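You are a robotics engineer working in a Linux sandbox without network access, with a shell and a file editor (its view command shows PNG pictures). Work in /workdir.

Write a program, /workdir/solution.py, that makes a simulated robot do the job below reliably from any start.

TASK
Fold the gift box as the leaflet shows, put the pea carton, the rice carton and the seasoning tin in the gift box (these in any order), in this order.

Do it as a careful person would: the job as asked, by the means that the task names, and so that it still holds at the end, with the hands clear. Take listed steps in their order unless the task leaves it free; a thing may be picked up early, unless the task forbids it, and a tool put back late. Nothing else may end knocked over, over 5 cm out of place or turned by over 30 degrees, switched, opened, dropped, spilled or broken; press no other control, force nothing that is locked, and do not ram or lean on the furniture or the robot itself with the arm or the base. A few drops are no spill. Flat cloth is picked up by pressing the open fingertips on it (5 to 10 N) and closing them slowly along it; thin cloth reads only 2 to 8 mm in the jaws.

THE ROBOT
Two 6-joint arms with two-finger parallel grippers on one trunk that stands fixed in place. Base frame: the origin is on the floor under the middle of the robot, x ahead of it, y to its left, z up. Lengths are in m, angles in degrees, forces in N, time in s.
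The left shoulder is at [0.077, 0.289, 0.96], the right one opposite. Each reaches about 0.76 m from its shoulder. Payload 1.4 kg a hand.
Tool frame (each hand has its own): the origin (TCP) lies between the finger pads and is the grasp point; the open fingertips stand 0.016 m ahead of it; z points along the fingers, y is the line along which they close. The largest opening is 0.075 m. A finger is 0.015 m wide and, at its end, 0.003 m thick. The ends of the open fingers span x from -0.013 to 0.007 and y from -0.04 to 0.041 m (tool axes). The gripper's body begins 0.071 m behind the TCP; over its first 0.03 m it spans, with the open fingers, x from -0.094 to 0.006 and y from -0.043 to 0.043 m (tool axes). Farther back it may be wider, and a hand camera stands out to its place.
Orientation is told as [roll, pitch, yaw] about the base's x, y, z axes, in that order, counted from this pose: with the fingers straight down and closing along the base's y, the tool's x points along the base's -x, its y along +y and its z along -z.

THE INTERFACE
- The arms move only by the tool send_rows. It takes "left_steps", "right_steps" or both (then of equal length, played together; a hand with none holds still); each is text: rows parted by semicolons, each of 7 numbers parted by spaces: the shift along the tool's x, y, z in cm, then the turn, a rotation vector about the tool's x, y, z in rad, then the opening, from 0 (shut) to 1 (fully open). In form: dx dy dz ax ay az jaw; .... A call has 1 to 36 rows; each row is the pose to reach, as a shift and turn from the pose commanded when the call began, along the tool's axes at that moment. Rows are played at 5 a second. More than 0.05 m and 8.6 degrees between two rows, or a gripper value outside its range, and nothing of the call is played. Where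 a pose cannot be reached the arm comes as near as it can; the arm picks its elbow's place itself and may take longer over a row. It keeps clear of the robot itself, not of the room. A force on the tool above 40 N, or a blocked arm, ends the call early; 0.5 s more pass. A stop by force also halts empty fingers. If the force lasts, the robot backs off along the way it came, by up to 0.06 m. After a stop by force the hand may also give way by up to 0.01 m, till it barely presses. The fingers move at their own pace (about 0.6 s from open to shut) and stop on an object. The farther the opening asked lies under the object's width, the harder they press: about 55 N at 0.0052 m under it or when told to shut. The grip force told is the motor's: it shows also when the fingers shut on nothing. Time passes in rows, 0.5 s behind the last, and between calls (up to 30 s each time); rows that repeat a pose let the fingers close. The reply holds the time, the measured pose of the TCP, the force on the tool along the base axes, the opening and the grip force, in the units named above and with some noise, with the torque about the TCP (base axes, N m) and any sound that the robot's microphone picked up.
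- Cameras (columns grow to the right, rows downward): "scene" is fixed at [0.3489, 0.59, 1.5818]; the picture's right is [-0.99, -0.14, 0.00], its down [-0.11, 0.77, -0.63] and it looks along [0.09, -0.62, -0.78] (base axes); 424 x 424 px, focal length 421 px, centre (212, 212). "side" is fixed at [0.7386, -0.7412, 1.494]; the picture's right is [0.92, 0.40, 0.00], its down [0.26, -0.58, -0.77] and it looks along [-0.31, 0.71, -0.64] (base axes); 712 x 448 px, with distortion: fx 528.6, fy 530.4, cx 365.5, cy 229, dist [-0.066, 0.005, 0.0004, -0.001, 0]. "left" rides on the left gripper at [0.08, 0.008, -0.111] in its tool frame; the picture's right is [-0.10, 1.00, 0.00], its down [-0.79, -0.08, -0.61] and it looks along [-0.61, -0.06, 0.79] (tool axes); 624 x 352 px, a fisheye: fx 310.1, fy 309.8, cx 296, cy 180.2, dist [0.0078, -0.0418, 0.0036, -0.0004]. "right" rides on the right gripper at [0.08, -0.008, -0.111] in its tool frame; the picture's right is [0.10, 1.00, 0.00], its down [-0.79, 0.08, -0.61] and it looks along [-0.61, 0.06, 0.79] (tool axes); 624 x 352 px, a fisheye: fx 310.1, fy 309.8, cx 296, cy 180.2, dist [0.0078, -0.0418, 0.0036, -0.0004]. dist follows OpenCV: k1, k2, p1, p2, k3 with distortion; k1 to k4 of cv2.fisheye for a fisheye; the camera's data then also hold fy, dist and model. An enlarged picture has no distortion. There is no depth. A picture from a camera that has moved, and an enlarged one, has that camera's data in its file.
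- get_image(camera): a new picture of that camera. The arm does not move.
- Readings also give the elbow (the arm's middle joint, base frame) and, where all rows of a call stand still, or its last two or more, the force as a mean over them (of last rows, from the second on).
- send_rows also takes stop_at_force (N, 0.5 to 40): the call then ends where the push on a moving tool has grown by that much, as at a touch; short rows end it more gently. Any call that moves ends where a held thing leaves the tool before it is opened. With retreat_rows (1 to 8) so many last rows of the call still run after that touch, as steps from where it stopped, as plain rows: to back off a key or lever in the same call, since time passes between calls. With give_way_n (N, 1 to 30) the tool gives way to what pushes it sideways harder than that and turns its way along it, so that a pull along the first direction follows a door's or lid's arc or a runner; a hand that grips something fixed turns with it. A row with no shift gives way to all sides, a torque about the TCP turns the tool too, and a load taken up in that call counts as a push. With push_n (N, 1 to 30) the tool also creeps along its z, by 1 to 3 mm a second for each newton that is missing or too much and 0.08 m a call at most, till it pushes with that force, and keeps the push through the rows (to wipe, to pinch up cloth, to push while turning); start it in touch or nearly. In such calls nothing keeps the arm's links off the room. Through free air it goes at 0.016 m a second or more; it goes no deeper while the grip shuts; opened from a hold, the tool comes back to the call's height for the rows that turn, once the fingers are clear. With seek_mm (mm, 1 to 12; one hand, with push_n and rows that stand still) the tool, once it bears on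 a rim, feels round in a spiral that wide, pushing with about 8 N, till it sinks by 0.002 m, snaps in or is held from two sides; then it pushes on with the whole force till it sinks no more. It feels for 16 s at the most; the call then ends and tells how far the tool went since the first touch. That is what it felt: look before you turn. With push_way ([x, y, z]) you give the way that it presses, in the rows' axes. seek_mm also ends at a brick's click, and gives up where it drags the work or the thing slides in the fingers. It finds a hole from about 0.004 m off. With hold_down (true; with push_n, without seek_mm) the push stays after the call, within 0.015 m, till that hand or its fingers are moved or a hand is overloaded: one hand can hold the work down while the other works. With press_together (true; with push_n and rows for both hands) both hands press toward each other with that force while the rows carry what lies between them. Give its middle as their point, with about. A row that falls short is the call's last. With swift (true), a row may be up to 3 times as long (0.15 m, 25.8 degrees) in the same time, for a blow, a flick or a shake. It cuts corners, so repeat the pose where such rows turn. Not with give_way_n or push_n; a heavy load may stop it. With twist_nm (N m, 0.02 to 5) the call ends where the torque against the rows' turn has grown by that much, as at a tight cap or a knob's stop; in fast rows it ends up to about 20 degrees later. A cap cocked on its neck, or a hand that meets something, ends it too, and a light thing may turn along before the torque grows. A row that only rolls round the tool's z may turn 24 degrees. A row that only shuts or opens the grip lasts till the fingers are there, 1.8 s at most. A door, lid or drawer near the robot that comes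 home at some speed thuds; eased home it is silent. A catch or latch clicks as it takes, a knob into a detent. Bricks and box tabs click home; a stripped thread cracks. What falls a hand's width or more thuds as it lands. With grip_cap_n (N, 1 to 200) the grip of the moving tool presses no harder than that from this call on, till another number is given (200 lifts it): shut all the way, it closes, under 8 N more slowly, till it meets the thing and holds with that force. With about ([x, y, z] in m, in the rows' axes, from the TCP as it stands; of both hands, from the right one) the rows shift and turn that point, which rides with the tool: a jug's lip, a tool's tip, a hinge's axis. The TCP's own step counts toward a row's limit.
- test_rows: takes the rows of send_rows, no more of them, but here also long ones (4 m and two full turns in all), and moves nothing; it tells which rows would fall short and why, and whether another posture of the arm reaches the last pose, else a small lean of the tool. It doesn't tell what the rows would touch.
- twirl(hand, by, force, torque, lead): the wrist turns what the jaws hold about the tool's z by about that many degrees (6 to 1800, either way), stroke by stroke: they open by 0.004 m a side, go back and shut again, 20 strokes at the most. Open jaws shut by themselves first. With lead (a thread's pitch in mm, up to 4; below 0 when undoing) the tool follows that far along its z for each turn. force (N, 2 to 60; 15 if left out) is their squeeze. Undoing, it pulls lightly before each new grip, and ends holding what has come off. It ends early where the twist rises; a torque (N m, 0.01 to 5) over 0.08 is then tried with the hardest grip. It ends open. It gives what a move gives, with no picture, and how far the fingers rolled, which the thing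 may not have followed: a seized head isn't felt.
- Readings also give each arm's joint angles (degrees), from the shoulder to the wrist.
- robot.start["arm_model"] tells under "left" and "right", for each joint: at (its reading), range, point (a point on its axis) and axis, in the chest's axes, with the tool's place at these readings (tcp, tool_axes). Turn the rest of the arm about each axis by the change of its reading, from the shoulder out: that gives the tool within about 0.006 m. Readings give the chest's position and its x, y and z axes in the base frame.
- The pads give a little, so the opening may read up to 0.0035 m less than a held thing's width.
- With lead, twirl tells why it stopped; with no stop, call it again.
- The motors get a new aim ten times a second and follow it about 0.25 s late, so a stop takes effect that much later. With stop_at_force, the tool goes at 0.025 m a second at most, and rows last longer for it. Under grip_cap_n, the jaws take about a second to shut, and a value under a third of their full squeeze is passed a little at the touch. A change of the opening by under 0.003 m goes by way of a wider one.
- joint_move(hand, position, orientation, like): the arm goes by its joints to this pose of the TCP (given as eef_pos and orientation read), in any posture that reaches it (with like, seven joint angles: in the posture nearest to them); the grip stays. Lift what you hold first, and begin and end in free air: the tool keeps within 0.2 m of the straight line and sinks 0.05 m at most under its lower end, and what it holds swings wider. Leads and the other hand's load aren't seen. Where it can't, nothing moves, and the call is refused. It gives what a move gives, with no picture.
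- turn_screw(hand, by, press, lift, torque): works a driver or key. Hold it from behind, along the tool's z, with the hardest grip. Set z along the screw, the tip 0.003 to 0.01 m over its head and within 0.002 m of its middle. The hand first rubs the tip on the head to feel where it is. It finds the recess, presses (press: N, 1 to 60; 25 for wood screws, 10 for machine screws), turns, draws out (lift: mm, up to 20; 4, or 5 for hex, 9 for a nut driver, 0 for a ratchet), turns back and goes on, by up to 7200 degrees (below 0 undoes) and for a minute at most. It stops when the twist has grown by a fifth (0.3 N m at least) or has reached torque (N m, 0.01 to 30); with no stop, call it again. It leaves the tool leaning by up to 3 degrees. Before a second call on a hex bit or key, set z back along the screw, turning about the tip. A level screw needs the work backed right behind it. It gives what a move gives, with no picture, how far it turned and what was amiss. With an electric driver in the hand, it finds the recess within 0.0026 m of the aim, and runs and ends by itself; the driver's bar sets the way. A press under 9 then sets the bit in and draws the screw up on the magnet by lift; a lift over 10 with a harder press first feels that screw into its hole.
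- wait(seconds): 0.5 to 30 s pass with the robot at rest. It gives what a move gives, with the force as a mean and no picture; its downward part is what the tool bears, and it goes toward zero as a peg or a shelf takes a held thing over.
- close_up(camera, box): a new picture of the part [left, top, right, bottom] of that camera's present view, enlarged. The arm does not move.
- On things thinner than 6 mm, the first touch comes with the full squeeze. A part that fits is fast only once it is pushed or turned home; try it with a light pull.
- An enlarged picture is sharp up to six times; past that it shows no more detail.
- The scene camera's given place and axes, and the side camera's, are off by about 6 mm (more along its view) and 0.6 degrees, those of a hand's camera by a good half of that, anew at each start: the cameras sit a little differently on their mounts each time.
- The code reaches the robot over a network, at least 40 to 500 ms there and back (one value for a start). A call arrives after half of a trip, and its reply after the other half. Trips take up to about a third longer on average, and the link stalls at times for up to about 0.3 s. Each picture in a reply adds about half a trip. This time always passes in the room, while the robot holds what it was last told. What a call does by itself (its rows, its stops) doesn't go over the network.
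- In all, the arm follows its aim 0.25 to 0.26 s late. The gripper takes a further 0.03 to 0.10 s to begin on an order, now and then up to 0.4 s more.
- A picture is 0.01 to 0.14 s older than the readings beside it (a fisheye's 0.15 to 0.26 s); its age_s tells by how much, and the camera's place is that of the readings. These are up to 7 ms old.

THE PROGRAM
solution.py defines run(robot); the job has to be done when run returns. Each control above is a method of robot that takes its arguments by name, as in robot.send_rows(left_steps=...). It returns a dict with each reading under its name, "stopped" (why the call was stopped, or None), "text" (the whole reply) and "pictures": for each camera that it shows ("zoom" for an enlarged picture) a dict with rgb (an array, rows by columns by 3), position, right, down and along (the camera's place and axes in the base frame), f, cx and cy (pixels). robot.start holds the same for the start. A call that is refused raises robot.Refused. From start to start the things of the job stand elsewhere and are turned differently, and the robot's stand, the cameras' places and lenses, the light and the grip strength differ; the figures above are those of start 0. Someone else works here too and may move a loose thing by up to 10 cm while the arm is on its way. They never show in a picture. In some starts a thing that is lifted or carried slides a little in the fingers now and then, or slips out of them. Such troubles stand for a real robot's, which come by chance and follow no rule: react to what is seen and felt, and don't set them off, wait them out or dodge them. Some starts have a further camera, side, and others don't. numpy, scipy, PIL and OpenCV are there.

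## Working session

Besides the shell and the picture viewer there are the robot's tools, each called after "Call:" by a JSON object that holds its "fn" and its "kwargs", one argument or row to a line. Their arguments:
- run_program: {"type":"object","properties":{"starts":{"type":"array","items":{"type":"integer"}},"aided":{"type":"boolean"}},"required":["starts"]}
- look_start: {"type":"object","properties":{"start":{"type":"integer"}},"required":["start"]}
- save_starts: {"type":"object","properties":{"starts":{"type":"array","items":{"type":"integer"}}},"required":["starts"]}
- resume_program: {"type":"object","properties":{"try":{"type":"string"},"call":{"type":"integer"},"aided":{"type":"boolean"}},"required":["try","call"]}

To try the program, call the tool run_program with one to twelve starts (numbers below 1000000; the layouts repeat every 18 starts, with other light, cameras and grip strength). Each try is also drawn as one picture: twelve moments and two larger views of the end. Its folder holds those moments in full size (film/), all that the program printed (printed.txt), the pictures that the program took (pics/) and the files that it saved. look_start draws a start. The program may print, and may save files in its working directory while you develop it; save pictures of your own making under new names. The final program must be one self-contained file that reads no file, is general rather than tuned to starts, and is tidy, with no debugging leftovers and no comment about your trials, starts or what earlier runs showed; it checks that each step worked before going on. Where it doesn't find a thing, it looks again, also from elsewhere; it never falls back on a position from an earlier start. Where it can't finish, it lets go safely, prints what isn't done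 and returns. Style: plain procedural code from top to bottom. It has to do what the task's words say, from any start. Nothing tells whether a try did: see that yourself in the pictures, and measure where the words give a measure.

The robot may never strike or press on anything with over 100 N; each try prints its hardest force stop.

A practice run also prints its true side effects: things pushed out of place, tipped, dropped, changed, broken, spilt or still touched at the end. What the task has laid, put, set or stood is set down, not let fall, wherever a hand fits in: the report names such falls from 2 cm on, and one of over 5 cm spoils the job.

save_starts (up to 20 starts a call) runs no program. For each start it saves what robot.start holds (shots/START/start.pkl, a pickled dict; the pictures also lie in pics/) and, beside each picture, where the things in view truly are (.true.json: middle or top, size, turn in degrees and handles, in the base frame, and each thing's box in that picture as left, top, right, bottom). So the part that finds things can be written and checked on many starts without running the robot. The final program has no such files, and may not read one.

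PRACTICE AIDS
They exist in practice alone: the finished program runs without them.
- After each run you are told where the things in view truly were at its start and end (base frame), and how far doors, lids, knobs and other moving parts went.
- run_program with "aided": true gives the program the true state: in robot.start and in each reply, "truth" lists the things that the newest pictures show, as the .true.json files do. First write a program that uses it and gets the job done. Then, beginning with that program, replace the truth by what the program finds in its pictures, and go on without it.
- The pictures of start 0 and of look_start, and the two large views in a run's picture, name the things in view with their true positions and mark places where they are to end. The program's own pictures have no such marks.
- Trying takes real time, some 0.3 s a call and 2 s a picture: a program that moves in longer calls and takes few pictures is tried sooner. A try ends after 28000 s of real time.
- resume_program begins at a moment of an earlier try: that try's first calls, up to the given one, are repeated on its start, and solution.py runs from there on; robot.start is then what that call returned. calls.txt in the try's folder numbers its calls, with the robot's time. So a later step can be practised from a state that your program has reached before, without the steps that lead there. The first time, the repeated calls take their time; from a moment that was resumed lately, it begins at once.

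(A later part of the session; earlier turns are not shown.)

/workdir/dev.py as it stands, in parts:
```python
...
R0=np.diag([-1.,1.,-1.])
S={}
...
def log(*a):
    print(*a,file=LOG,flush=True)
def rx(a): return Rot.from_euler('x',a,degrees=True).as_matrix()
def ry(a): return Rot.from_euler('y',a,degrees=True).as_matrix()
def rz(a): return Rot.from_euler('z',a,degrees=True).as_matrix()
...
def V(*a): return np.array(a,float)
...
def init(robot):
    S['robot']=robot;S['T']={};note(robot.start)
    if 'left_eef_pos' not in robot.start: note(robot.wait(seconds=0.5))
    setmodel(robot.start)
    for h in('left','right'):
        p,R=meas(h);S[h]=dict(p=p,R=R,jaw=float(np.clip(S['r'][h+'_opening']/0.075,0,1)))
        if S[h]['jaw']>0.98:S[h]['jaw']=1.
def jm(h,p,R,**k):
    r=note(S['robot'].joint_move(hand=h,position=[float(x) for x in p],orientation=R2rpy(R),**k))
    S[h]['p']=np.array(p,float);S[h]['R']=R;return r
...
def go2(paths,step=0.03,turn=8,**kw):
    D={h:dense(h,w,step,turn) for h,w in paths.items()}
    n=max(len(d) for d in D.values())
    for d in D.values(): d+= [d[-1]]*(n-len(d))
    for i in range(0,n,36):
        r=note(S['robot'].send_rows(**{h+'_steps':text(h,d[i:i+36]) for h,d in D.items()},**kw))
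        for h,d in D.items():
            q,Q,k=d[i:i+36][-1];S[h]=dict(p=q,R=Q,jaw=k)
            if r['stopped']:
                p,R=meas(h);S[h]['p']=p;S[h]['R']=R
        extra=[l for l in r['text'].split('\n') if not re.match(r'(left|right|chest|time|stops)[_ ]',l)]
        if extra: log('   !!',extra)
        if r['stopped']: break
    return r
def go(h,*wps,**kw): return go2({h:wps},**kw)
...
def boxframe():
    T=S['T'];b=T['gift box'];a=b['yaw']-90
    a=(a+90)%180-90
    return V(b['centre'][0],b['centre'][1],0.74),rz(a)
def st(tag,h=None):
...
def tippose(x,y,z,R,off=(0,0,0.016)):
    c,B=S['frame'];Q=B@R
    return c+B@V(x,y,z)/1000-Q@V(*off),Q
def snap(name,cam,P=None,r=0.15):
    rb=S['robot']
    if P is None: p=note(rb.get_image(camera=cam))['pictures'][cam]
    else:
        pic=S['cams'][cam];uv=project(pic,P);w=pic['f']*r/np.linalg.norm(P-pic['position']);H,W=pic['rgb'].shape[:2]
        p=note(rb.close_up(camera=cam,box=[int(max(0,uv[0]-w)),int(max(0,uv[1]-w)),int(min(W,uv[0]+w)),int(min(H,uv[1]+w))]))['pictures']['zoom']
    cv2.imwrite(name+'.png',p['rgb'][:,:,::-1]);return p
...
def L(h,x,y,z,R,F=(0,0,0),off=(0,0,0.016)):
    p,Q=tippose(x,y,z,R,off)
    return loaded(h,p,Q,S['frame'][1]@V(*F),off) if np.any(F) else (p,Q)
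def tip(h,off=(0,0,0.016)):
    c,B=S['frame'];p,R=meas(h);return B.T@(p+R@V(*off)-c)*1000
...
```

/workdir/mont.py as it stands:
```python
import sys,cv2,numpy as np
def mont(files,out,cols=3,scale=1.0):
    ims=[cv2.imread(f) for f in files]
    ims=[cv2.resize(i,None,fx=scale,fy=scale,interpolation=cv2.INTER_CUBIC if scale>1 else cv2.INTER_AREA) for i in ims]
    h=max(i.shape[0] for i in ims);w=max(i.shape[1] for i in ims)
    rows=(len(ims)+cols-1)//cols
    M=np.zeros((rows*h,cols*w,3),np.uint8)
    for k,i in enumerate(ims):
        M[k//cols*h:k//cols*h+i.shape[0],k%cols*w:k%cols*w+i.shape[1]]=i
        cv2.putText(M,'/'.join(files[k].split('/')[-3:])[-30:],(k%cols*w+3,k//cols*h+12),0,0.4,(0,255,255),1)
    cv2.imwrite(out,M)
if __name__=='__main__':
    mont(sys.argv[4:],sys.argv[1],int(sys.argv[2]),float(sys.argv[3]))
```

Call:
{"fn": "run_program", "kwargs": {
  "starts": [14],
  "aided": true
}}

```text
start 14: the program ran to its end; ended at 88 s after 44 calls; force stops 0; side effects: gift is still touched; picture: runs/007_start14/film.png
truly, at the start (base frame, m): gift box middle [0.41, 0.142, 0.741], turned -94.0 degrees; pea carton middle [0.53, -0.313, 0.772], turned -153.0 degrees; gift box inside top [0.414, 0.142, 0.743], turned -94.0 degrees; rice carton middle [0.492, -0.238, 0.772], turned -153.0 degrees; seasoning tin middle [0.615, -0.223, 0.772], turned 117.0 degrees; gift box front wall middle [0.314, 0.149, 0.741], turned to 0.0 degrees (shut 90.0, open 0.0); gift box right front ear middle [0.306, 0.008, 0.741], turned to 0.0 degrees (shut 90.0, open 0.0); gift box right outer wall middle [0.401, 0.003, 0.741], turned to 0.0 degrees (shut 90.0, open 0.0); gift box right wall top middle [0.399, -0.027, 0.741], turned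 to 0.0 degrees (shut 90.0, open 0.0); gift box right inner wall middle [0.397, -0.056, 0.741], turned to 0.0 degrees (shut 90.0, open 0.0); gift box back wall middle [0.505, 0.136, 0.741], turned to 0.0 degrees (shut 90.0, open 0.0); gift box right back ear middle [0.495, -0.004, 0.741], turned to 0.0 degrees (shut 90.0, open 0.0); gift box left front ear middle [0.325, 0.289, 0.741], turned to 0.0 degrees (shut 90.0, open 0.0); gift box left outer wall middle [0.419, 0.282, 0.741], turned to 0.0 degrees (shut 90.0, open 0.0); gift box left wall top middle [0.421, 0.312, 0.741], turned to 0.0 degrees (shut 90.0, open 0.0); gift box left back ear middle [0.513, 0.277, 0.741], turned to 0.0 degrees (shut 90.0, open 0.0)
truly, at the end (base frame, m): gift box middle [0.41, 0.143, 0.741], turned -94.0 degrees; pea carton middle [0.53, -0.313, 0.772], turned -153.0 degrees; gift box inside top [0.414, 0.142, 0.743], turned -94.0 degrees; rice carton middle [0.492, -0.238, 0.772], turned -153.0 degrees; seasoning tin middle [0.615, -0.223, 0.772], turned 117.0 degrees; gift box right outer wall middle [0.401, 0.003, 0.741], turned to 0.0 degrees (shut 90.0, open 0.0); gift box front wall middle [0.314, 0.149, 0.741], turned to 0.0 degrees (shut 90.0, open 0.0); gift box left front ear middle [0.325, 0.289, 0.742], turned to 0.0 degrees (shut 90.0, open 0.0); gift box right wall top middle [0.399, -0.027, 0.742], turned to -0.0 degrees (shut 90.0, open 0.0); gift box right back ear middle [0.495, -0.004, 0.741], turned to 0.0 degrees (shut 90.0, open 0.0); gift box right inner wall middle [0.397, -0.056, 0.742], turned to -0.0 degrees (shut 90.0, open 0.0); gift box right front ear middle [0.307, 0.008, 0.742], turned to 0.0 degrees (shut 90.0, open 0.0); gift box back wall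 middle [0.505, 0.136, 0.741], turned to 0.0 degrees (shut 90.0, open 0.0); gift box left outer wall middle [0.419, 0.282, 0.741], turned to 0.0 degrees (shut 90.0, open 0.0); gift box left wall top middle [0.421, 0.312, 0.742], turned to -0.0 degrees (shut 90.0, open 0.0); gift box left inner wall middle [0.423, 0.341, 0.742], turned to -0.0 degrees (shut 90.0, open 0.0)
truly, parts that move: gift box front wall turns from 90 (shut) to 0 (open) degrees: 0 at the start, 0 to 0 on the way, 0 at the end; gift box right front ear turns from 90 (shut) to 0 (open) degrees: 0 at the start, 0 to 0 on the way, 0 at the end; gift box right outer wall turns from 90 (shut) to 0 (open) degrees: 0 at the start, 0 to 0 on the way, 0 at the end; gift box right wall top turns from 90 (shut) to 0 (open) degrees: 0 at the start, 0 to 0 on the way, -0 at the end; gift box right inner wall turns from 90 (shut) to 0 (open) degrees: 0 at the start, 0 to 0 on the way, -0 at the end; gift box back wall turns from 90 (shut) to 0 (open) degrees: 0 at the start, 0 to 0 on the way, 0 at the end; gift box right back ear turns from 90 (shut) to 0 (open) degrees: 0 at the start, 0 to 0 on the way, 0 at the end; gift box left front ear turns from 90 (shut) to 0 (open) degrees: 0 at the start, 0 to 0 on the way, 0 at the end
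```

```bash
cd /workdir; D=$(ls -d runs/* | tail -1); cat $D/log.txt| sed 's/, /,/g'; python3 mont.py v/a.png 3 0.8 $D/{b,c,d,c2,d2}.png
```

```text
pin     box [410,143,741] y-94 t0  | r tip [12.7,-77.0,3.8] lag [-42.6,-51.3,-61.1] F [-1,-1,16] o0.0
over    box [410,143,741] y-94 t0  | l tip [-131.0,58.9,50.8] lag [-1.1,1.1,-0.9] F [1,0,0] o0.0
touch   box [410,143,741] y-94 t0  | l tip [-138.3,61.7,4.9] lag [-8.5,2.9,-9.7] F [-8,5,25] o0.0
x-130   box [410,143,741] y-94 t0  | l tip [-137.1,62.0,5.7] lag [20.8,-1.9,4.8] F [-8,4,17] o0.0
x-126   box [410,143,741] y-94 t0  | l tip [-136.5,62.2,5.4] lag [32.7,-2.6,9.2] F [-13,5,22] o0.0
x-124   box [410,143,741] y-94 t0  | l tip [-136.0,62.2,5.4] lag [42.7,-2.9,13.7] F [-14,5,24] o0.0
a2      box [410,143,741] y-94 t0  | l tip [-106.7,57.2,20.9] lag [10.1,-0.4,5.3] F [1,1,-1] o0.0
a5      box [410,143,741] y-94 t0  | l tip [-99.3,55.8,27.5] lag [2.8,1.1,1.5] F [0,0,0] o0.0
a10     box [410,143,741] y-94 t0  | l tip [-99.0,57.1,31.1] lag [1.8,0.3,1.9] F [-1,0,-2] o0.0
a15     box [410,143,741] y-94 t0  | l tip [-99.9,57.2,35.9] lag [2.3,0.8,0.9] F [-1,1,0] o0.0
a20     box [410,143,741] y-94 t0  | l tip [-99.1,58.2,38.8] lag [1.1,0.3,1.3] F [0,0,-1] o0.0
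a30     box [410,143,741] y-94 t0  | l tip [-100.7,59.5,44.5] lag [2.2,0.1,1.5] F [-2,0,0] o0.0
a40     box [410,143,741] y-94 t0  | l tip [-99.9,60.5,49.3] lag [1.5,0.3,1.2] F [0,-1,-1] o0.0
back    box [410,143,741] y-94 t0  | l tip [-126.9,61.4,31.2] lag [-3.0,-1.3,-1.2] F [-1,0,1] o0.0
back    box [410,143,741] y-94 t0  | l tip [-128.2,60.5,9.6] lag [-1.7,-0.4,-1.6] F [1,0,1] o0.0
in      box [410,143,741] y-94 t0  | l tip [-96.0,60.1,9.2] lag [1.1,-0.0,0.8] F [-1,-1,0] o0.0
x-80    box [410,143,741] y-94 t0  | l tip [-82.6,60.6,22.5] lag [2.5,-0.6,2.5] F [1,0,-1] o0.0
back    box [410,143,741] y-94 t0 
x-70    box [410,143,741] y-94 t0  | l tip [-70.4,59.0,24.6] lag [0.5,1.1,0.4] F [-1,1,-1] o0.0
back    box [410,143,741] y-94 t0 
x-60    box [410,143,741] y-94 t0  | l tip [-60.9,60.3,26.0] lag [1.1,-0.3,-1.0] F [-1,0,-1] o0.0
back    box [410,143,741] y-94 t0 
x-50    box [410,143,741] y-94 t0  | l tip [-50.8,60.5,24.8] lag [0.9,-0.5,0.2] F [-2,0,0] o0.0
back    box [410,143,741] y-94 t0 
x-40    box [410,143,741] y-94 t0  | l tip [-39.6,60.2,25.1] lag [-0.3,-0.2,-0.1] F [-2,-1,1] o0.0
back    box [410,143,741] y-94 t0 
x-30    box [410,143,741] y-94 t0  | l tip [-29.8,60.2,25.1] lag [-0.0,-0.2,-0.1] F [-1,1,-1] o0.0
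back    box [410,143,741] y-94 t0 
5s      box [410,143,741] y-94 t0 
25s     box [410,143,741] y-94 t0 
```

```bash
cd /workdir; cat >> dev.py <<'E'
def down(h,dz=0.03,f=3):
    p,R=S[h]['p'],S[h]['R']
    r=go(h,(p-V(0,0,dz),None,None),step=0.003,stop_at_force=f);S[h]['R']=R
    return r
E
cat > e1.py <<'E'
def run(robot):
    init(robot);S['cams']=robot.start['pictures'];S['frame']=boxframe();c,B=S['frame']
    h='left'
    Rl=ry(-2)@rz(90)@R0
    # tool y = -X : finger O at +y, finger I at -y
    def I(o): return (0,-o/2000,0.016)
    def O(o): return (0,o/2000,0.016)
    p,R=tippose(-128,40,25,Rl,O(75));jm('left',p,R);st('over','left')
    down(h);st('down',h);snap('a','left')
    x,y,z=tip(h,I(75));log(x,y,z)
    go(h,(*L(h,x,y,z,Rl,(0,0,-6),I(75)),1));st('load',h)
    for o in(72,69,66,63):
        go(h,(*L(h,x-(75-o)/2,y,z,Rl,(0,0,-6),I(o)),o/75));st('o%d'%o,h)
    snap('b','left')
    x,y,z=tip(h,I(o));log(x,y,z)
    for a in(0,3,6,10,15,20,25,30,35,40,45,50):
        o-=0.6
        go(h,(*L(h,x-0.6,y,z,ry(a)@rz(90)@R0,(0,0,-6),I(o)),o/75));st('a%d'%a,h)
        if a==25: snap('c','left')
    snap('d','left');snap('c2','scene',c+B@V(-0.05,0.03,0.02),0.2)
    go(h,(None,None,1));st('open',h)
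    go(h,(S[h]['p']+V(0,0,0.05),None,1));st('up',h)
    snap('d2','scene',c+B@V(-0.05,0.03,0.02),0.2)
E
cat dev.py e1.py > solution.py
```

```text
(no output)
```

Call:
{"fn": "run_program", "kwargs": {
  "starts": [14],
  "aided": true
}}

```text
start 14: the program ran to its end; ended at 26 s after 27 calls; force stops 1, the hardest at 49 N; side effects: none; picture: runs/008_start14/film.png
truly, at the start (base frame, m): gift box middle [0.41, 0.142, 0.741], turned -94.0 degrees; pea carton middle [0.53, -0.313, 0.772], turned -153.0 degrees; gift box inside top [0.414, 0.142, 0.743], turned -94.0 degrees; rice carton middle [0.492, -0.238, 0.772], turned -153.0 degrees; seasoning tin middle [0.615, -0.223, 0.772], turned 117.0 degrees; gift box front wall middle [0.314, 0.149, 0.741], turned to 0.0 degrees (shut 90.0, open 0.0); gift box right front ear middle [0.306, 0.008, 0.741], turned to 0.0 degrees (shut 90.0, open 0.0); gift box right outer wall middle [0.401, 0.003, 0.741], turned to 0.0 degrees (shut 90.0, open 0.0); gift box right wall top middle [0.399, -0.027, 0.741], turned to 0.0 degrees (shut 90.0, open 0.0); gift box right inner wall middle [0.397, -0.056, 0.741], turned to 0.0 degrees (shut 90.0, open 0.0); gift box back wall middle [0.505, 0.136, 0.741], turned to 0.0 degrees (shut 90.0, open 0.0); gift box right back ear middle [0.495, -0.004, 0.741], turned to 0.0 degrees (shut 90.0, open 0.0); gift box left front ear middle [0.325, 0.289, 0.741], turned to 0.0 degrees (shut 90.0, open 0.0); gift box left outer wall middle [0.419, 0.282, 0.741], turned to 0.0 degrees (shut 90.0, open 0.0); gift box left wall top middle [0.421, 0.312, 0.741], turned to 0.0 degrees (shut 90.0, open 0.0); gift box left back ear middle [0.513, 0.277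, 0.741], turned to 0.0 degrees (shut 90.0, open 0.0)
truly, at the end (base frame, m): gift box middle [0.442, 0.13, 0.741], turned -97.0 degrees; pea carton middle [0.53, -0.313, 0.772], turned -153.0 degrees; gift box inside top [0.446, 0.13, 0.743], turned -97.0 degrees; rice carton middle [0.492, -0.238, 0.772], turned -153.0 degrees; seasoning tin middle [0.615, -0.223, 0.772], turned 117.0 degrees; gift box front wall middle [0.347, 0.142, 0.742], turned to 0.8 degrees (shut 90.0, open 0.0); gift box left front ear middle [0.366, 0.281, 0.742], turned to 0.6 degrees (shut 90.0, open 0.0); gift box left outer wall middle [0.459, 0.269, 0.742], turned to 0.3 degrees (shut 90.0, open 0.0); gift box left wall top middle [0.463, 0.299, 0.742], turned to -0.0 degrees (shut 90.0, open 0.0); gift box left inner wall middle [0.467, 0.328, 0.742], turned to -0.0 degrees (shut 90.0, open 0.0); gift box back wall middle [0.537, 0.119, 0.742], turned to 0.0 degrees (shut 90.0, open 0.0); gift box right front ear middle [0.332, 0.002, 0.742], turned to 0.6 degrees (shut 90.0, open 0.0); gift box left back ear middle [0.553, 0.258, 0.742], turned to 0.2 degrees (shut 90.0, open 0.0); gift box right outer wall middle [0.425, -0.009, 0.742], turned to 0.5 degrees (shut 90.0, open 0.0); gift box right wall top middle [0.422, -0.038, 0.742], turned to -0.0 degrees (shut 90.0, open 0.0); gift box right back ear middle [0.519, -0.021, 0.742], turned to 0.4 degrees (shut 90.0, open 0.0)
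truly, parts that move: gift box front wall turns from 90 (shut) to 0 (open) degrees: 0 at the start, 0 to 0.8 on the way, 0.8 at the end; gift box right front ear turns from 90 (shut) to 0 (open) degrees: 0 at the start, 0 to 0.6 on the way, 0.6 at the end; gift box right outer wall turns from 90 (shut) to 0 (open) degrees: 0 at the start, 0 to 0.6 on the way, 0.5 at the end; gift box right wall top turns from 90 (shut) to 0 (open) degrees: 0 at the start, -0.1 to 0 on the way, -0 at the end; gift box right inner wall turns from 90 (shut) to 0 (open) degrees: 0 at the start, 0 to 0 on the way, -0 at the end; gift box back wall turns from 90 (shut) to 0 (open) degrees: 0 at the start, 0 to 0 on the way, 0 at the end; gift box right back ear turns from 90 (shut) to 0 (open) degrees: 0 at the start, 0 to 0.4 on the way, 0.4 at the end; gift box left front ear turns from 90 (shut) to 0 (open) degrees: 0 at the start, 0 to 0.6 on the way, 0.6 at the end
```

```bash
cd /workdir; D=$(ls -d runs/* | tail -1); cat $D/log.txt| sed 's/, /,/g'; python3 mont.py v/a.png 3 0.8 $D/{a,b,c,d,c2,d2}.png
```

```text
over    box [410,142,741] y-94 t0  | l tip [-88.4,39.0,26.1] lag [-2.1,1.0,0.2] F [1,-1,-1] o75.1
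   !! ["stopped in row 10 (left hand): the force on the tool changed by as much as was asked; the commanded pose now lies on the row's line,as far along as the tool got"]
down    box [410,142,741] y-94 t0  | l tip [-88.8,39.2,5.4] lag [0.0,0.0,0.0] F [1,0,2] o75.1
-51.34465617906293 39.097161565705704 6.9178539557376295
load    box [410,142,741] y-94 t0  | l tip [-90.5,40.0,4.7] lag [-16.6,6.2,-8.3] F [1,0,4] o75.1
o72     box [409,143,741] y-94 t0  | l tip [-90.0,40.4,4.5] lag [-16.8,5.7,-8.0] F [2,0,3] o72.2
o69     box [409,143,741] y-94 t0  | l tip [-90.2,39.9,4.4] lag [-16.3,6.2,-7.8] F [-1,1,4] o69.3
o66     box [409,143,741] y-94 t0  | l tip [-90.8,40.1,4.9] lag [-15.4,6.0,-8.2] F [1,0,4] o66.4
o63     box [410,143,741] y-94 t0  | l tip [-91.5,40.0,4.8] lag [-14.5,6.0,-8.0] F [1,-1,3] o62.9
-60.02589641070674 40.03125844129935 5.797425346485086
a0      box [410,143,741] y-94 t0  | l tip [-91.7,41.0,5.2] lag [-15.4,5.7,-8.0] F [1,0,3] o62.6
a3      box [410,143,741] y-94 t0  | l tip [-91.3,41.2,6.5] lag [-13.1,5.3,-7.5] F [-1,-1,4] o62.6
a6      box [409,143,741] y-94 t0  | l tip [-91.1,41.5,7.7] lag [-10.5,4.7,-7.0] F [0,-1,3] o61.2
a10     box [409,143,741] y-94 t0  | l tip [-90.9,41.7,9.3] lag [-6.9,4.1,-6.9] F [0,0,2] o61.5
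a15     box [409,143,741] y-94 t0  | l tip [-90.5,41.6,11.3] lag [-2.8,3.7,-7.1] F [0,-1,3] o60.3
a20     box [409,143,741] y-94 t0  | l tip [-89.8,41.8,13.3] lag [0.9,3.0,-8.0] F [-1,0,6] o60.0
a25     box [408,143,741] y-94 t0  | l tip [-88.6,41.6,15.3] lag [4.3,2.8,-9.5] F [-1,-1,4] o58.9
a30     box [408,143,741] y-94 t0  | l tip [-87.5,42.2,16.9] lag [7.4,1.8,-11.1] F [-3,-1,5] o58.6
a35     box [408,143,741] y-94 t0  | l tip [-86.4,41.9,18.2] lag [10.2,1.7,-12.9] F [-1,1,3] o57.4
a40     box [408,143,741] y-94 t0  | l tip [-84.8,42.5,19.9] lag [12.2,0.8,-15.5] F [-3,0,3] o57.4
a45     box [408,143,741] y-94 t0  | l tip [-82.8,42.8,20.6] lag [13.3,0.1,-17.7] F [-4,0,4] o55.7
a50     box [428,135,741] y-95 t0 F=0 rf=0 RO=1 | l tip [-57.3,38.6,17.6] lag [-7.8,3.7,-18.0] F [-13,3,18] o54.5
   !! ['stopped in row 1 (left hand): the force on the tool passed its limit at 49 N (the readings are from after the stop); the commanded pose is now the measured one']
open    box [438,132,741] y-97 t0 F=1 lf=1 rf=0 LO=1 | l tip [-52.1,36.9,23.2] lag [0.0,0.0,0.0] F [-3,1,2] o59.4
up      box [442,130,741] y-97 t0 F=1 lf=1 rf=1 RO=0 | l tip [-53.5,38.2,29.8] lag [1.4,-1.3,43.4] F [2,0,-1] o75.1
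```

View /workdir/v/a.png

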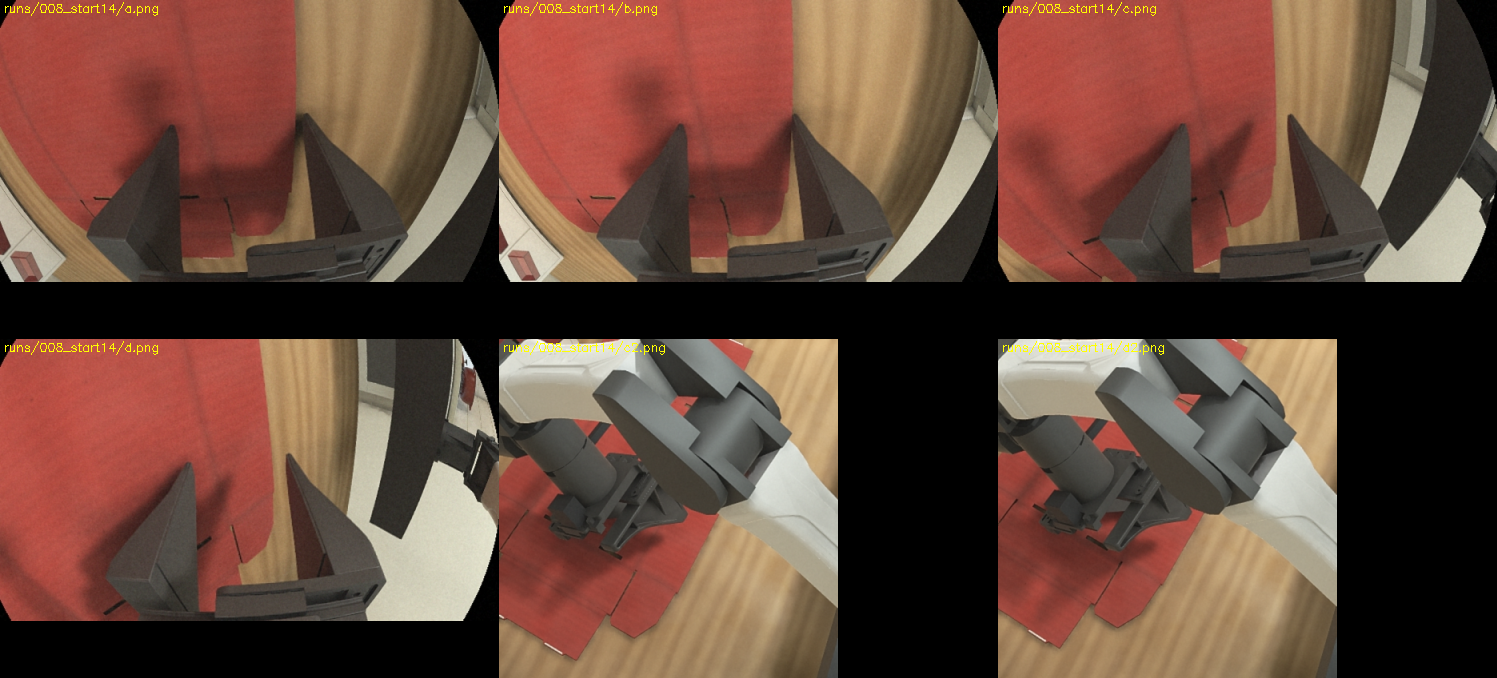

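```bash
cd /workdir; cat > e1.py <<'E'
def I(o): return (0,-o/2000,0.016)
def O(o): return (0,o/2000,0.016)
def trial(h,y0,a0,N,sched,tag):
    S['frame']=boxframe();c,B=S['frame']
    Rl=ry(a0)@rz(90)@R0
    go(h,(*tippose(-128,y0,20,Rl,O(75)),1))
    down(h);st('down',h)
    x,y,z=tip(h,O(75))
    go(h,(*L(h,x,y,z,Rl,(0,0,-N),O(75)),1));st('load',h)
    W=[]
    for a,o in sched:
        R=ry(a)@rz(90)@R0
        if a<-2.5: W.append((*L(h,x+min(5,(75-o)/2),y,z,R,(0,0,-N),O(o)),o/75))
        else: W.append((*L(h,x+min(5,(75-o)/2)+o,y,z+3,R,(0,0,-N),I(o)),o/75))
    go(h,*W,turn=3,step=0.01);st(tag,h);snap(tag,'left')
    go(h,(None,None,1));st('open',h)
    go(h,(*tippose(-128,y0,50,Rl,O(75)),1));st('up',h)
def run(robot):
    init(robot);S['cams']=robot.start['pictures'];S['frame']=boxframe();c,B=S['frame']
    h='left'
    jm(h,*tippose(-90,40,50,rz(90)@R0))
    trial(h,40,-6,8,[(-6,71),(-4,68),(-2,66),(0,64),(2,62),(5,60),(8,58.5),(12,57),(16,56),(20,55)],'a')
    trial(h,40,-3,14,[(-3,71),(-3,66),(-2,64),(0,62),(2,60),(5,58),(8,56.5),(12,55),(16,54),(20,53)],'b')
    trial(h,40,-3,8,[(-3,71),(-3,66),(-3,60),(-3,55),(-3,50),(-3,45),(-3,40)],'c')
E
cat dev.py e1.py > solution.py
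```

```text
(no output)
```

Call:
{"fn": "run_program", "kwargs": {
  "starts": [14],
  "aided": true
}}

```text
start 14: the program ran to its end; ended at 32 s after 22 calls; force stops 0; side effects: none; picture: runs/009_start14/film.png
truly, at the start (base frame, m): gift box middle [0.41, 0.142, 0.741], turned -94.0 degrees; pea carton middle [0.53, -0.313, 0.772], turned -153.0 degrees; gift box inside top [0.414, 0.142, 0.743], turned -94.0 degrees; rice carton middle [0.492, -0.238, 0.772], turned -153.0 degrees; seasoning tin middle [0.615, -0.223, 0.772], turned 117.0 degrees; gift box front wall middle [0.314, 0.149, 0.741], turned to 0.0 degrees (shut 90.0, open 0.0); gift box right front ear middle [0.306, 0.008, 0.741], turned to 0.0 degrees (shut 90.0, open 0.0); gift box right outer wall middle [0.401, 0.003, 0.741], turned to 0.0 degrees (shut 90.0, open 0.0); gift box right wall top middle [0.399, -0.027, 0.741], turned to 0.0 degrees (shut 90.0, open 0.0); gift box right inner wall middle [0.397, -0.056, 0.741], turned to 0.0 degrees (shut 90.0, open 0.0); gift box back wall middle [0.505, 0.136, 0.741], turned to 0.0 degrees (shut 90.0, open 0.0); gift box right back ear middle [0.495, -0.004, 0.741], turned to 0.0 degrees (shut 90.0, open 0.0); gift box left front ear middle [0.325, 0.289, 0.741], turned to 0.0 degrees (shut 90.0, open 0.0); gift box left outer wall middle [0.419, 0.282, 0.741], turned to 0.0 degrees (shut 90.0, open 0.0); gift box left wall top middle [0.421, 0.312, 0.741], turned to 0.0 degrees (shut 90.0, open 0.0); gift box left back ear middle [0.513, 0.277, 0.741], turned to 0.0 degrees (shut 90.0, open 0.0)
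truly, at the end (base frame, m): gift box middle [0.415, 0.142, 0.741], turned -95.0 degrees; pea carton middle [0.53, -0.313, 0.772], turned -153.0 degrees; gift box inside top [0.419, 0.141, 0.743], turned -95.0 degrees; rice carton middle [0.492, -0.238, 0.772], turned -153.0 degrees; seasoning tin middle [0.615, -0.223, 0.772], turned 117.0 degrees; gift box front wall middle [0.32, 0.149, 0.741], turned to -0.0 degrees (shut 90.0, open 0.0); gift box left front ear middle [0.333, 0.289, 0.742], turned to 0.3 degrees (shut 90.0, open 0.0); gift box left outer wall middle [0.426, 0.281, 0.742], turned to 0.2 degrees (shut 90.0, open 0.0); gift box left wall top middle [0.429, 0.311, 0.742], turned to -0.0 degrees (shut 90.0, open 0.0); gift box left inner wall middle [0.431, 0.34, 0.742], turned to -0.0 degrees (shut 90.0, open 0.0); gift box right front ear middle [0.31, 0.009, 0.742], turned to 0.0 degrees (shut 90.0, open 0.0); gift box back wall middle [0.511, 0.134, 0.741], turned to -0.0 degrees (shut 90.0, open 0.0); gift box right outer wall middle [0.404, 0.002, 0.742], turned to 0.1 degrees (shut 90.0, open 0.0); gift box left back ear middle [0.521, 0.274, 0.742], turned to 0.0 degrees (shut 90.0, open 0.0); gift box right wall top middle [0.402, -0.028, 0.742], turned to -0.0 degrees (shut 90.0, open 0.0); gift box right inner wall middle [0.399, -0.057, 0.742], turned to -0.0 degrees (shut 90.0, open 0.0)
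truly, parts that move: gift box front wall turns from 90 (shut) to 0 (open) degrees: 0 at the start, 0 to 1.1 on the way, -0 at the end; gift box right front ear turns from 90 (shut) to 0 (open) degrees: 0 at the start, 0 to 0 on the way, 0 at the end; gift box right outer wall turns from 90 (shut) to 0 (open) degrees: 0 at the start, 0 to 0.1 on the way, 0.1 at the end; gift box right wall top turns from 90 (shut) to 0 (open) degrees: 0 at the start, 0 to 0 on the way, -0 at the end; gift box right inner wall turns from 90 (shut) to 0 (open) degrees: 0 at the start, 0 to 0 on the way, -0 at the end; gift box back wall turns from 90 (shut) to 0 (open) degrees: 0 at the start, 0 to 0 on the way, -0 at the end; gift box right back ear turns from 90 (shut) to 0 (open) degrees: 0 at the start, 0 to 0 on the way, 0 at the end; gift box left front ear turns from 90 (shut) to 0 (open) degrees: 0 at the start, 0 to 0.3 on the way, 0.3 at the end
```

```bash
cd /workdir; D=$(ls -d runs/* | tail -1); cat $D/log.txt| sed 's/, /,/g' | cut -c1-170; python3 mont.py v/a.png 3 0.8 $D/{a,b,c}.png
```

```text
   !! ["stopped in row 8 (left hand): the force on the tool changed by as much as was asked; the commanded pose now lies on the row's line,as far along as the tool got"]
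down    box [410,142,741] y-94 t0  | l tip [-90.3,39.3,6.5] lag [0.0,0.0,0.0] F [0,0,1] o75.1
load    box [410,142,741] y-94 t0  | l tip [-90.3,40.8,5.7] lag [-9.2,6.6,-8.7] F [0,-1,6] o74.8
a       box [407,143,741] y-93 t0  | l tip [-88.8,42.0,11.6] lag [-4.2,3.7,-10.6] F [-1,0,7] o54.5
open    box [408,143,741] y-93 t0  | l tip [-96.0,41.5,16.9] lag [2.5,4.2,-15.7] F [-1,0,3] o74.5
up      box [408,143,741] y-94 t0  | l tip [-91.4,40.4,52.7] lag [0.6,-0.5,1.2] F [2,-1,0] o74.5
   !! ["stopped in row 8 (left hand): the force on the tool changed by as much as was asked; the commanded pose now lies on the row's line,as far along as the tool got"]
down    box [408,143,741] y-94 t0  | l tip [-89.4,40.4,5.2] lag [0.0,0.0,0.0] F [0,0,0] o74.5
load    box [408,143,741] y-94 t0  | l tip [-89.1,42.7,3.0] lag [-11.0,11.5,-13.4] F [-1,-1,15] o74.2
b       box [409,143,741] y-94 t0 F=1 | l tip [-87.7,43.8,10.3] lag [-5.0,7.8,-19.0] F [-1,0,12] o53.1
open    box [409,143,741] y-94 t0 F=1 | l tip [-96.0,42.4,16.6] lag [2.7,9.1,-25.2] F [0,0,3] o74.8
up      box [409,143,741] y-94 t0 F=1 | l tip [-94.1,42.4,50.8] lag [3.8,-3.2,1.2] F [3,0,0] o75.1
   !! ["stopped in row 8 (left hand): the force on the tool changed by as much as was asked; the commanded pose now lies on the row's line,as far along as the tool got"]
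down    box [409,143,741] y-94 t0 F=1 | l tip [-90.8,39.8,5.4] lag [0.0,0.0,0.0] F [1,-1,1] o75.1
load    box [409,143,741] y-94 t0 F=1 | l tip [-91.0,40.7,4.4] lag [-5.3,6.0,-9.1] F [0,0,8] o75.1
c       box [414,142,742] y-95 t0  | l tip [-96.0,41.7,4.2] lag [-16.6,5.6,-9.9] F [1,0,7] o39.7
open    box [415,142,741] y-95 t0  | l tip [-88.8,41.4,7.5] lag [-23.4,5.8,-13.2] F [1,0,1] o74.5
up      box [415,142,741] y-95 t0  | l tip [-97.5,44.8,51.9] lag [8.1,-6.1,0.2] F [0,-1,-1] o74.5
```

View /workdir/v/a.png

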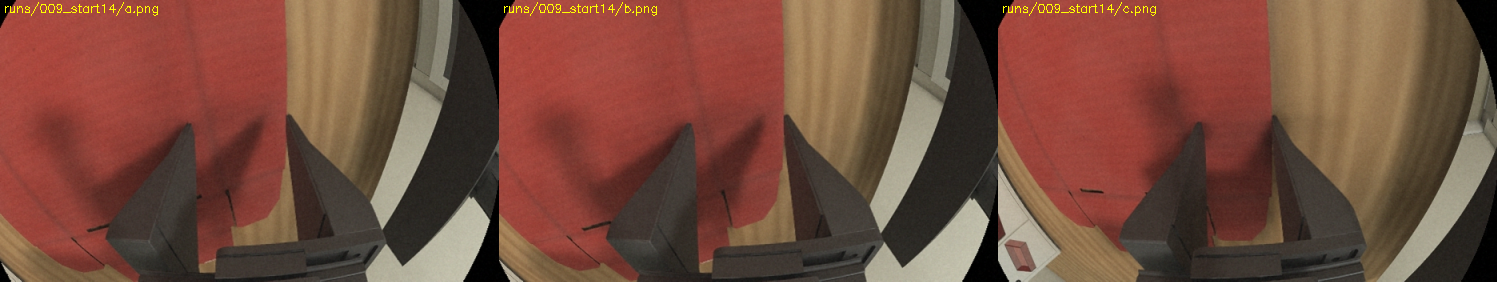

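```bash
cd /workdir; sed -i "s/if extra: log('   !!',extra)/extra=[e[:110] for e in extra if 'as much as was asked' not in e]\n        if extra: log('   !!',extra)/" dev.py; cat > e1.py <<'E'
def I(o): return (0,-o/2000,0.016)
def O(o): return (0,o/2000,0.016)
def trial(h,E,yaw,a0,N,sched,tag,turn=3,**kw):
    # outward direction = tool y of rz(yaw)
    S['frame']=boxframe();c,B=S['frame']
    n=rz(yaw)@V(0,1,0)
    RR=lambda a: rz(yaw)@rx(a)@R0
    E=V(*E,0)+n*5
    go(h,(*tippose(E[0],E[1],40,RR(a0),O(75)),1),(*tippose(E[0],E[1],15,RR(a0),O(75)),1))
    down(h)
    P=tip(h,O(75))
    go(h,(*L(h,*P,RR(a0),(0,0,-N),O(75)),1))
    W=[]
    for a,o in sched:
        Q=P-n*min(5,(75-o)/2)
        if a<-2.5: W.append((*L(h,*Q,RR(a),(0,0,-N),O(o)),o/75))
        else: W.append((*L(h,*(Q-n*o+V(0,0,3)),RR(a),(0,0,-N),I(o)),o/75))
    go(h,*W,turn=turn,step=0.045,**kw);st(tag,h);snap(tag,'left')
    go(h,(None,None,1))
    go(h,(*tippose(E[0],E[1],50,RR(a0),O(75)),1));st('up')
def run(robot):
    init(robot);S['cams']=robot.start['pictures'];S['frame']=boxframe();c,B=S['frame']
    h='left'
    jm(h,*tippose(-90,40,50,rz(90)@R0))
    s1=[(-3,71),(-3,66),(-2,64),(0,62),(2,60),(5,58),(8,56.5),(12,55),(16,54),(20,53)]
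    trial(h,(-122,40),90,-3,14,[(-3,71),(-3,66),(-2,64),(6,60),(14,56),(22,53)],'a',turn=8.4)
    trial(h,(-122,40),90,-3,25,s1,'b')
    trial(h,(-90,171),0,-3,12,[(a,o+4) for a,o in s1],'c')
    trial(h,(0,225),0,-3,12,[(a,o+4) for a,o in s1],'d')
E
cat dev.py e1.py > solution.py
```

```text
(no output)
```

Call:
{"fn": "run_program", "kwargs": {
  "starts": [14],
  "aided": true
}}

```text
start 14: the program ran to its end; ended at 46 s after 29 calls; force stops 0; side effects: none; picture: runs/010_start14/film.png
truly, at the start (base frame, m): gift box middle [0.41, 0.142, 0.741], turned -94.0 degrees; pea carton middle [0.53, -0.313, 0.772], turned -153.0 degrees; gift box inside top [0.414, 0.142, 0.743], turned -94.0 degrees; rice carton middle [0.492, -0.238, 0.772], turned -153.0 degrees; seasoning tin middle [0.615, -0.223, 0.772], turned 117.0 degrees; gift box front wall middle [0.314, 0.149, 0.741], turned to 0.0 degrees (shut 90.0, open 0.0); gift box right front ear middle [0.306, 0.008, 0.741], turned to 0.0 degrees (shut 90.0, open 0.0); gift box right outer wall middle [0.401, 0.003, 0.741], turned to 0.0 degrees (shut 90.0, open 0.0); gift box right wall top middle [0.399, -0.027, 0.741], turned to 0.0 degrees (shut 90.0, open 0.0); gift box right inner wall middle [0.397, -0.056, 0.741], turned to 0.0 degrees (shut 90.0, open 0.0); gift box back wall middle [0.505, 0.136, 0.741], turned to 0.0 degrees (shut 90.0, open 0.0); gift box right back ear middle [0.495, -0.004, 0.741], turned to 0.0 degrees (shut 90.0, open 0.0); gift box left front ear middle [0.325, 0.289, 0.741], turned to 0.0 degrees (shut 90.0, open 0.0); gift box left outer wall middle [0.419, 0.282, 0.741], turned to 0.0 degrees (shut 90.0, open 0.0); gift box left wall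 top middle [0.421, 0.312, 0.741], turned to 0.0 degrees (shut 90.0, open 0.0); gift box left back ear middle [0.513, 0.277, 0.741], turned to 0.0 degrees (shut 90.0, open 0.0)
truly, at the end (base frame, m): gift box middle [0.413, 0.143, 0.742], turned -94.0 degrees; pea carton middle [0.53, -0.313, 0.772], turned -153.0 degrees; gift box inside top [0.417, 0.143, 0.743], turned -94.0 degrees; rice carton middle [0.492, -0.238, 0.772], turned -153.0 degrees; seasoning tin middle [0.615, -0.223, 0.772], turned 117.0 degrees; gift box left inner wall middle [0.428, 0.342, 0.742], turned to -0.4 degrees (shut 90.0, open 0.0); gift box left wall top middle [0.426, 0.313, 0.742], turned to 0.7 degrees (shut 90.0, open 0.0); gift box left outer wall middle [0.423, 0.283, 0.742], turned to -0.0 degrees (shut 90.0, open 0.0); gift box left front ear middle [0.329, 0.291, 0.742], turned to 0.0 degrees (shut 90.0, open 0.0); gift box left back ear middle [0.517, 0.276, 0.742], turned to 0.2 degrees (shut 90.0, open 0.0); gift box front wall middle [0.317, 0.15, 0.742], turned to 0.0 degrees (shut 90.0, open 0.0); gift box back wall middle [0.508, 0.136, 0.742], turned to 0.0 degrees (shut 90.0, open 0.0); leaflet middle [0.706, 0.181, 0.873], turned -105.0 degrees; gift box right outer wall middle [0.402, 0.004, 0.742], turned to 0.0 degrees (shut 90.0, open 0.0); gift box right front ear middle [0.308, 0.01, 0.742], turned to 0.0 degrees (shut 90.0, open 0.0); gift box right back ear middle [0.496, -0.004, 0.742], turned to 0.0 degrees (shut 90.0, open 0.0)
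truly, parts that move: gift box front wall turns from 90 (shut) to 0 (open) degrees: 0 at the start, 0 to 0.8 on the way, 0 at the end; gift box right front ear turns from 90 (shut) to 0 (open) degrees: 0 at the start, 0 to 0 on the way, 0 at the end; gift box right outer wall turns from 90 (shut) to 0 (open) degrees: 0 at the start, 0 to 0.1 on the way, 0 at the end; gift box right wall top turns from 90 (shut) to 0 (open) degrees: 0 at the start, 0 to 0 on the way, -0 at the end; gift box right inner wall turns from 90 (shut) to 0 (open) degrees: 0 at the start, 0 to 0 on the way, -0 at the end; gift box back wall turns from 90 (shut) to 0 (open) degrees: 0 at the start, 0 to 0 on the way, 0 at the end; gift box right back ear turns from 90 (shut) to 0 (open) degrees: 0 at the start, 0 to 0 on the way, 0 at the end; gift box left front ear turns from 90 (shut) to 0 (open) degrees: 0 at the start, 0 to 0.3 on the way, 0 at the end
```

```bash
cd /workdir; D=$(ls -d runs/* | tail -1); cat $D/log.txt| sed 's/, /,/g' | cut -c1-170; python3 mont.py v/a.png 2 0.8 $D/{a,b,c,d}.png
```

```text
a       box [412,142,742] y-94 t0 F=1 | l tip [-88.4,43.4,10.8] lag [-0.6,7.3,-20.8] F [0,0,12] o52.2
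up      box [413,142,742] y-94 t0 F=1
b       box [413,143,741] y-95 t0  | l tip [-88.1,42.1,8.6] lag [-5.6,15.8,-36.6] F [0,-1,22] o52.2
up      box [413,143,742] y-95 t0 
c       box [413,144,742] y-95 t0  | l tip [-89.8,139.8,8.9] lag [0.1,-3.6,-13.5] F [0,-1,9] o56.5
up      box [413,143,741] y-94 t0 
d       box [413,145,741] y-94 t0 LT=0 | l tip [-2.0,190.8,8.4] lag [-7.5,-2.5,-21.6] F [-1,0,12] o56.3
up      box [413,143,742] y-94 t0 LT=1
```

View /workdir/v/a.png

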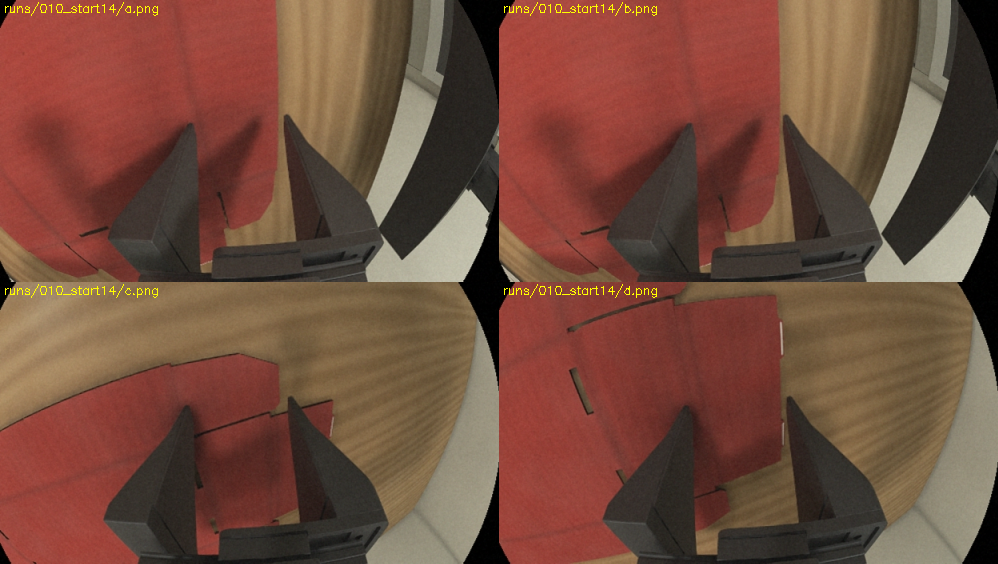

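```bash
cd /workdir; cat > e1.py <<'E'
def I(o): return (0,-o/2000,0.016)
def O(o): return (0,o/2000,0.016)
def pin(h,x,y,R,N=15):
    jm(h,*tippose(x,y,50,R));go(h,(*tippose(x,y,15,R),0));down(h);P=tip(h)
    go(h,*[(*L(h,*P,R,(0,0,-f)),0) for f in(2,5,10,N)],step=0.02);st('pin',h)
def scoop(h,E,yaw,lean,tag,f=4,jaw=75,pitch=0):
    S['frame']=boxframe();c,B=S['frame']
    n=rz(yaw)@V(0,1,0);R=rz(yaw)@rx(-lean)@ry(pitch)@R0;off=O(jaw)
    E=V(*E,0)+n*7
    go(h,(*tippose(E[0],E[1],40,R,off),jaw/75),(*tippose(E[0],E[1],15,R,off),None))
    down(h);P=tip(h,off);log(tag,'touch',P.round(1))
    go(h,(*L(h,*(P-n*8+V(0,0,0.5)),R,-n*1,off),None),step=0.004);log(tip(h,off).round(1),S['r'][h+'_contact_force'])
    Q=tip(h,off)
    go(h,(*L(h,*Q,R,-n*f,off),None),step=0.004);log(tip(h,off).round(1),S['r'][h+'_contact_force'])
    Q=tip(h,off)
    for dz,u in((1,0.5),(2,1),(4,1.5),(7,1.5),(12,1.5)):
        go(h,(*L(h,*(Q+V(0,0,dz)),R,-n*f+V(0,0,u),off),None),step=0.004);log(tip(h,off).round(1),S['r'][h+'_contact_force'],[t['now'] for k,t in S['T'].items() if t.get('now',0)>0.5])
    snap(tag,'left')
    go(h,(*tippose(E[0],E[1],20,R,off),None),(*tippose(E[0],E[1],50,R,off),None));st('up')
def run(robot):
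    init(robot);S['cams']=robot.start['pictures'];S['frame']=boxframe();c,B=S['frame']
    h='left'
    jm(h,*tippose(-90,90,80,rz(90)@R0))
    pin('right',10,-70,rz(50)@ry(-25)@R0)
    scoop(h,(-122,60),90,15,'a')
    scoop(h,(-122,60),90,35,'b')
    scoop(h,(0,225),0,20,'c')
    scoop(h,(0,225),0,45,'d')
E
cat dev.py e1.py > solution.py
```

```text
(no output)
```

Call:
{"fn": "run_program", "kwargs": {
  "starts": [14],
  "aided": true
}}

```text
start 14: the program ran to its end; ended at 68 s after 49 calls; force stops 1, the hardest at 40 N; side effects: none; picture: runs/011_start14/film.png
truly, at the start (base frame, m): gift box middle [0.41, 0.142, 0.741], turned -94.0 degrees; pea carton middle [0.53, -0.313, 0.772], turned -153.0 degrees; gift box inside top [0.414, 0.142, 0.743], turned -94.0 degrees; rice carton middle [0.492, -0.238, 0.772], turned -153.0 degrees; seasoning tin middle [0.615, -0.223, 0.772], turned 117.0 degrees; gift box front wall middle [0.314, 0.149, 0.741], turned to 0.0 degrees (shut 90.0, open 0.0); gift box right front ear middle [0.306, 0.008, 0.741], turned to 0.0 degrees (shut 90.0, open 0.0); gift box right outer wall middle [0.401, 0.003, 0.741], turned to 0.0 degrees (shut 90.0, open 0.0); gift box right wall top middle [0.399, -0.027, 0.741], turned to 0.0 degrees (shut 90.0, open 0.0); gift box right inner wall middle [0.397, -0.056, 0.741], turned to 0.0 degrees (shut 90.0, open 0.0); gift box back wall middle [0.505, 0.136, 0.741], turned to 0.0 degrees (shut 90.0, open 0.0); gift box right back ear middle [0.495, -0.004, 0.741], turned to 0.0 degrees (shut 90.0, open 0.0); gift box left front ear middle [0.325, 0.289, 0.741], turned to 0.0 degrees (shut 90.0, open 0.0); gift box left outer wall middle [0.419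, 0.282, 0.741], turned to 0.0 degrees (shut 90.0, open 0.0); gift box left wall top middle [0.421, 0.312, 0.741], turned to 0.0 degrees (shut 90.0, open 0.0); gift box left back ear middle [0.513, 0.277, 0.741], turned to 0.0 degrees (shut 90.0, open 0.0)
truly, at the end (base frame, m): gift box middle [0.408, 0.082, 0.742], turned -94.0 degrees; pea carton middle [0.53, -0.313, 0.772], turned -153.0 degrees; gift box inside top [0.412, 0.082, 0.743], turned -94.0 degrees; rice carton middle [0.492, -0.238, 0.772], turned -153.0 degrees; seasoning tin middle [0.615, -0.223, 0.772], turned 117.0 degrees; gift box left inner wall middle [0.421, 0.281, 0.742], turned to 0.0 degrees (shut 90.0, open 0.0); gift box left wall top middle [0.419, 0.252, 0.741], turned to 0.0 degrees (shut 90.0, open 0.0); gift box back wall middle [0.503, 0.076, 0.742], turned to 0.0 degrees (shut 90.0, open 0.0); gift box front wall middle [0.312, 0.089, 0.742], turned to -0.0 degrees (shut 90.0, open 0.0); gift box left outer wall middle [0.417, 0.222, 0.742], turned to -0.0 degrees (shut 90.0, open 0.0); gift box right outer wall middle [0.399, -0.057, 0.742], turned to 0.0 degrees (shut 90.0, open 0.0); gift box left back ear middle [0.511, 0.216, 0.742], turned to 0.0 degrees (shut 90.0, open 0.0); gift box left front ear middle [0.323, 0.229, 0.742], turned to 0.0 degrees (shut 90.0, open 0.0); gift box right wall top middle [0.397, -0.087, 0.742], turned to -0.0 degrees (shut 90.0, open 0.0); gift box right back ear middle [0.493, -0.064, 0.742], turned to 0.0 degrees (shut 90.0, open 0.0); gift box right front ear middle [0.304, -0.052, 0.742], turned to 0.0 degrees (shut 90.0, open 0.0)
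truly, parts that move: gift box front wall turns from 90 (shut) to 0 (open) degrees: 0 at the start, 0 to 0 on the way, -0 at the end; gift box right front ear turns from 90 (shut) to 0 (open) degrees: 0 at the start, 0 to 0 on the way, 0 at the end; gift box right outer wall turns from 90 (shut) to 0 (open) degrees: 0 at the start, 0 to 0 on the way, 0 at the end; gift box right wall top turns from 90 (shut) to 0 (open) degrees: 0 at the start, 0 to 0 on the way, -0 at the end; gift box right inner wall turns from 90 (shut) to 0 (open) degrees: 0 at the start, 0 to 0 on the way, -0 at the end; gift box back wall turns from 90 (shut) to 0 (open) degrees: 0 at the start, 0 to 0 on the way, 0 at the end; gift box right back ear turns from 90 (shut) to 0 (open) degrees: 0 at the start, 0 to 0 on the way, 0 at the end; gift box left front ear turns from 90 (shut) to 0 (open) degrees: 0 at the start, 0 to 0 on the way, 0 at the end
```

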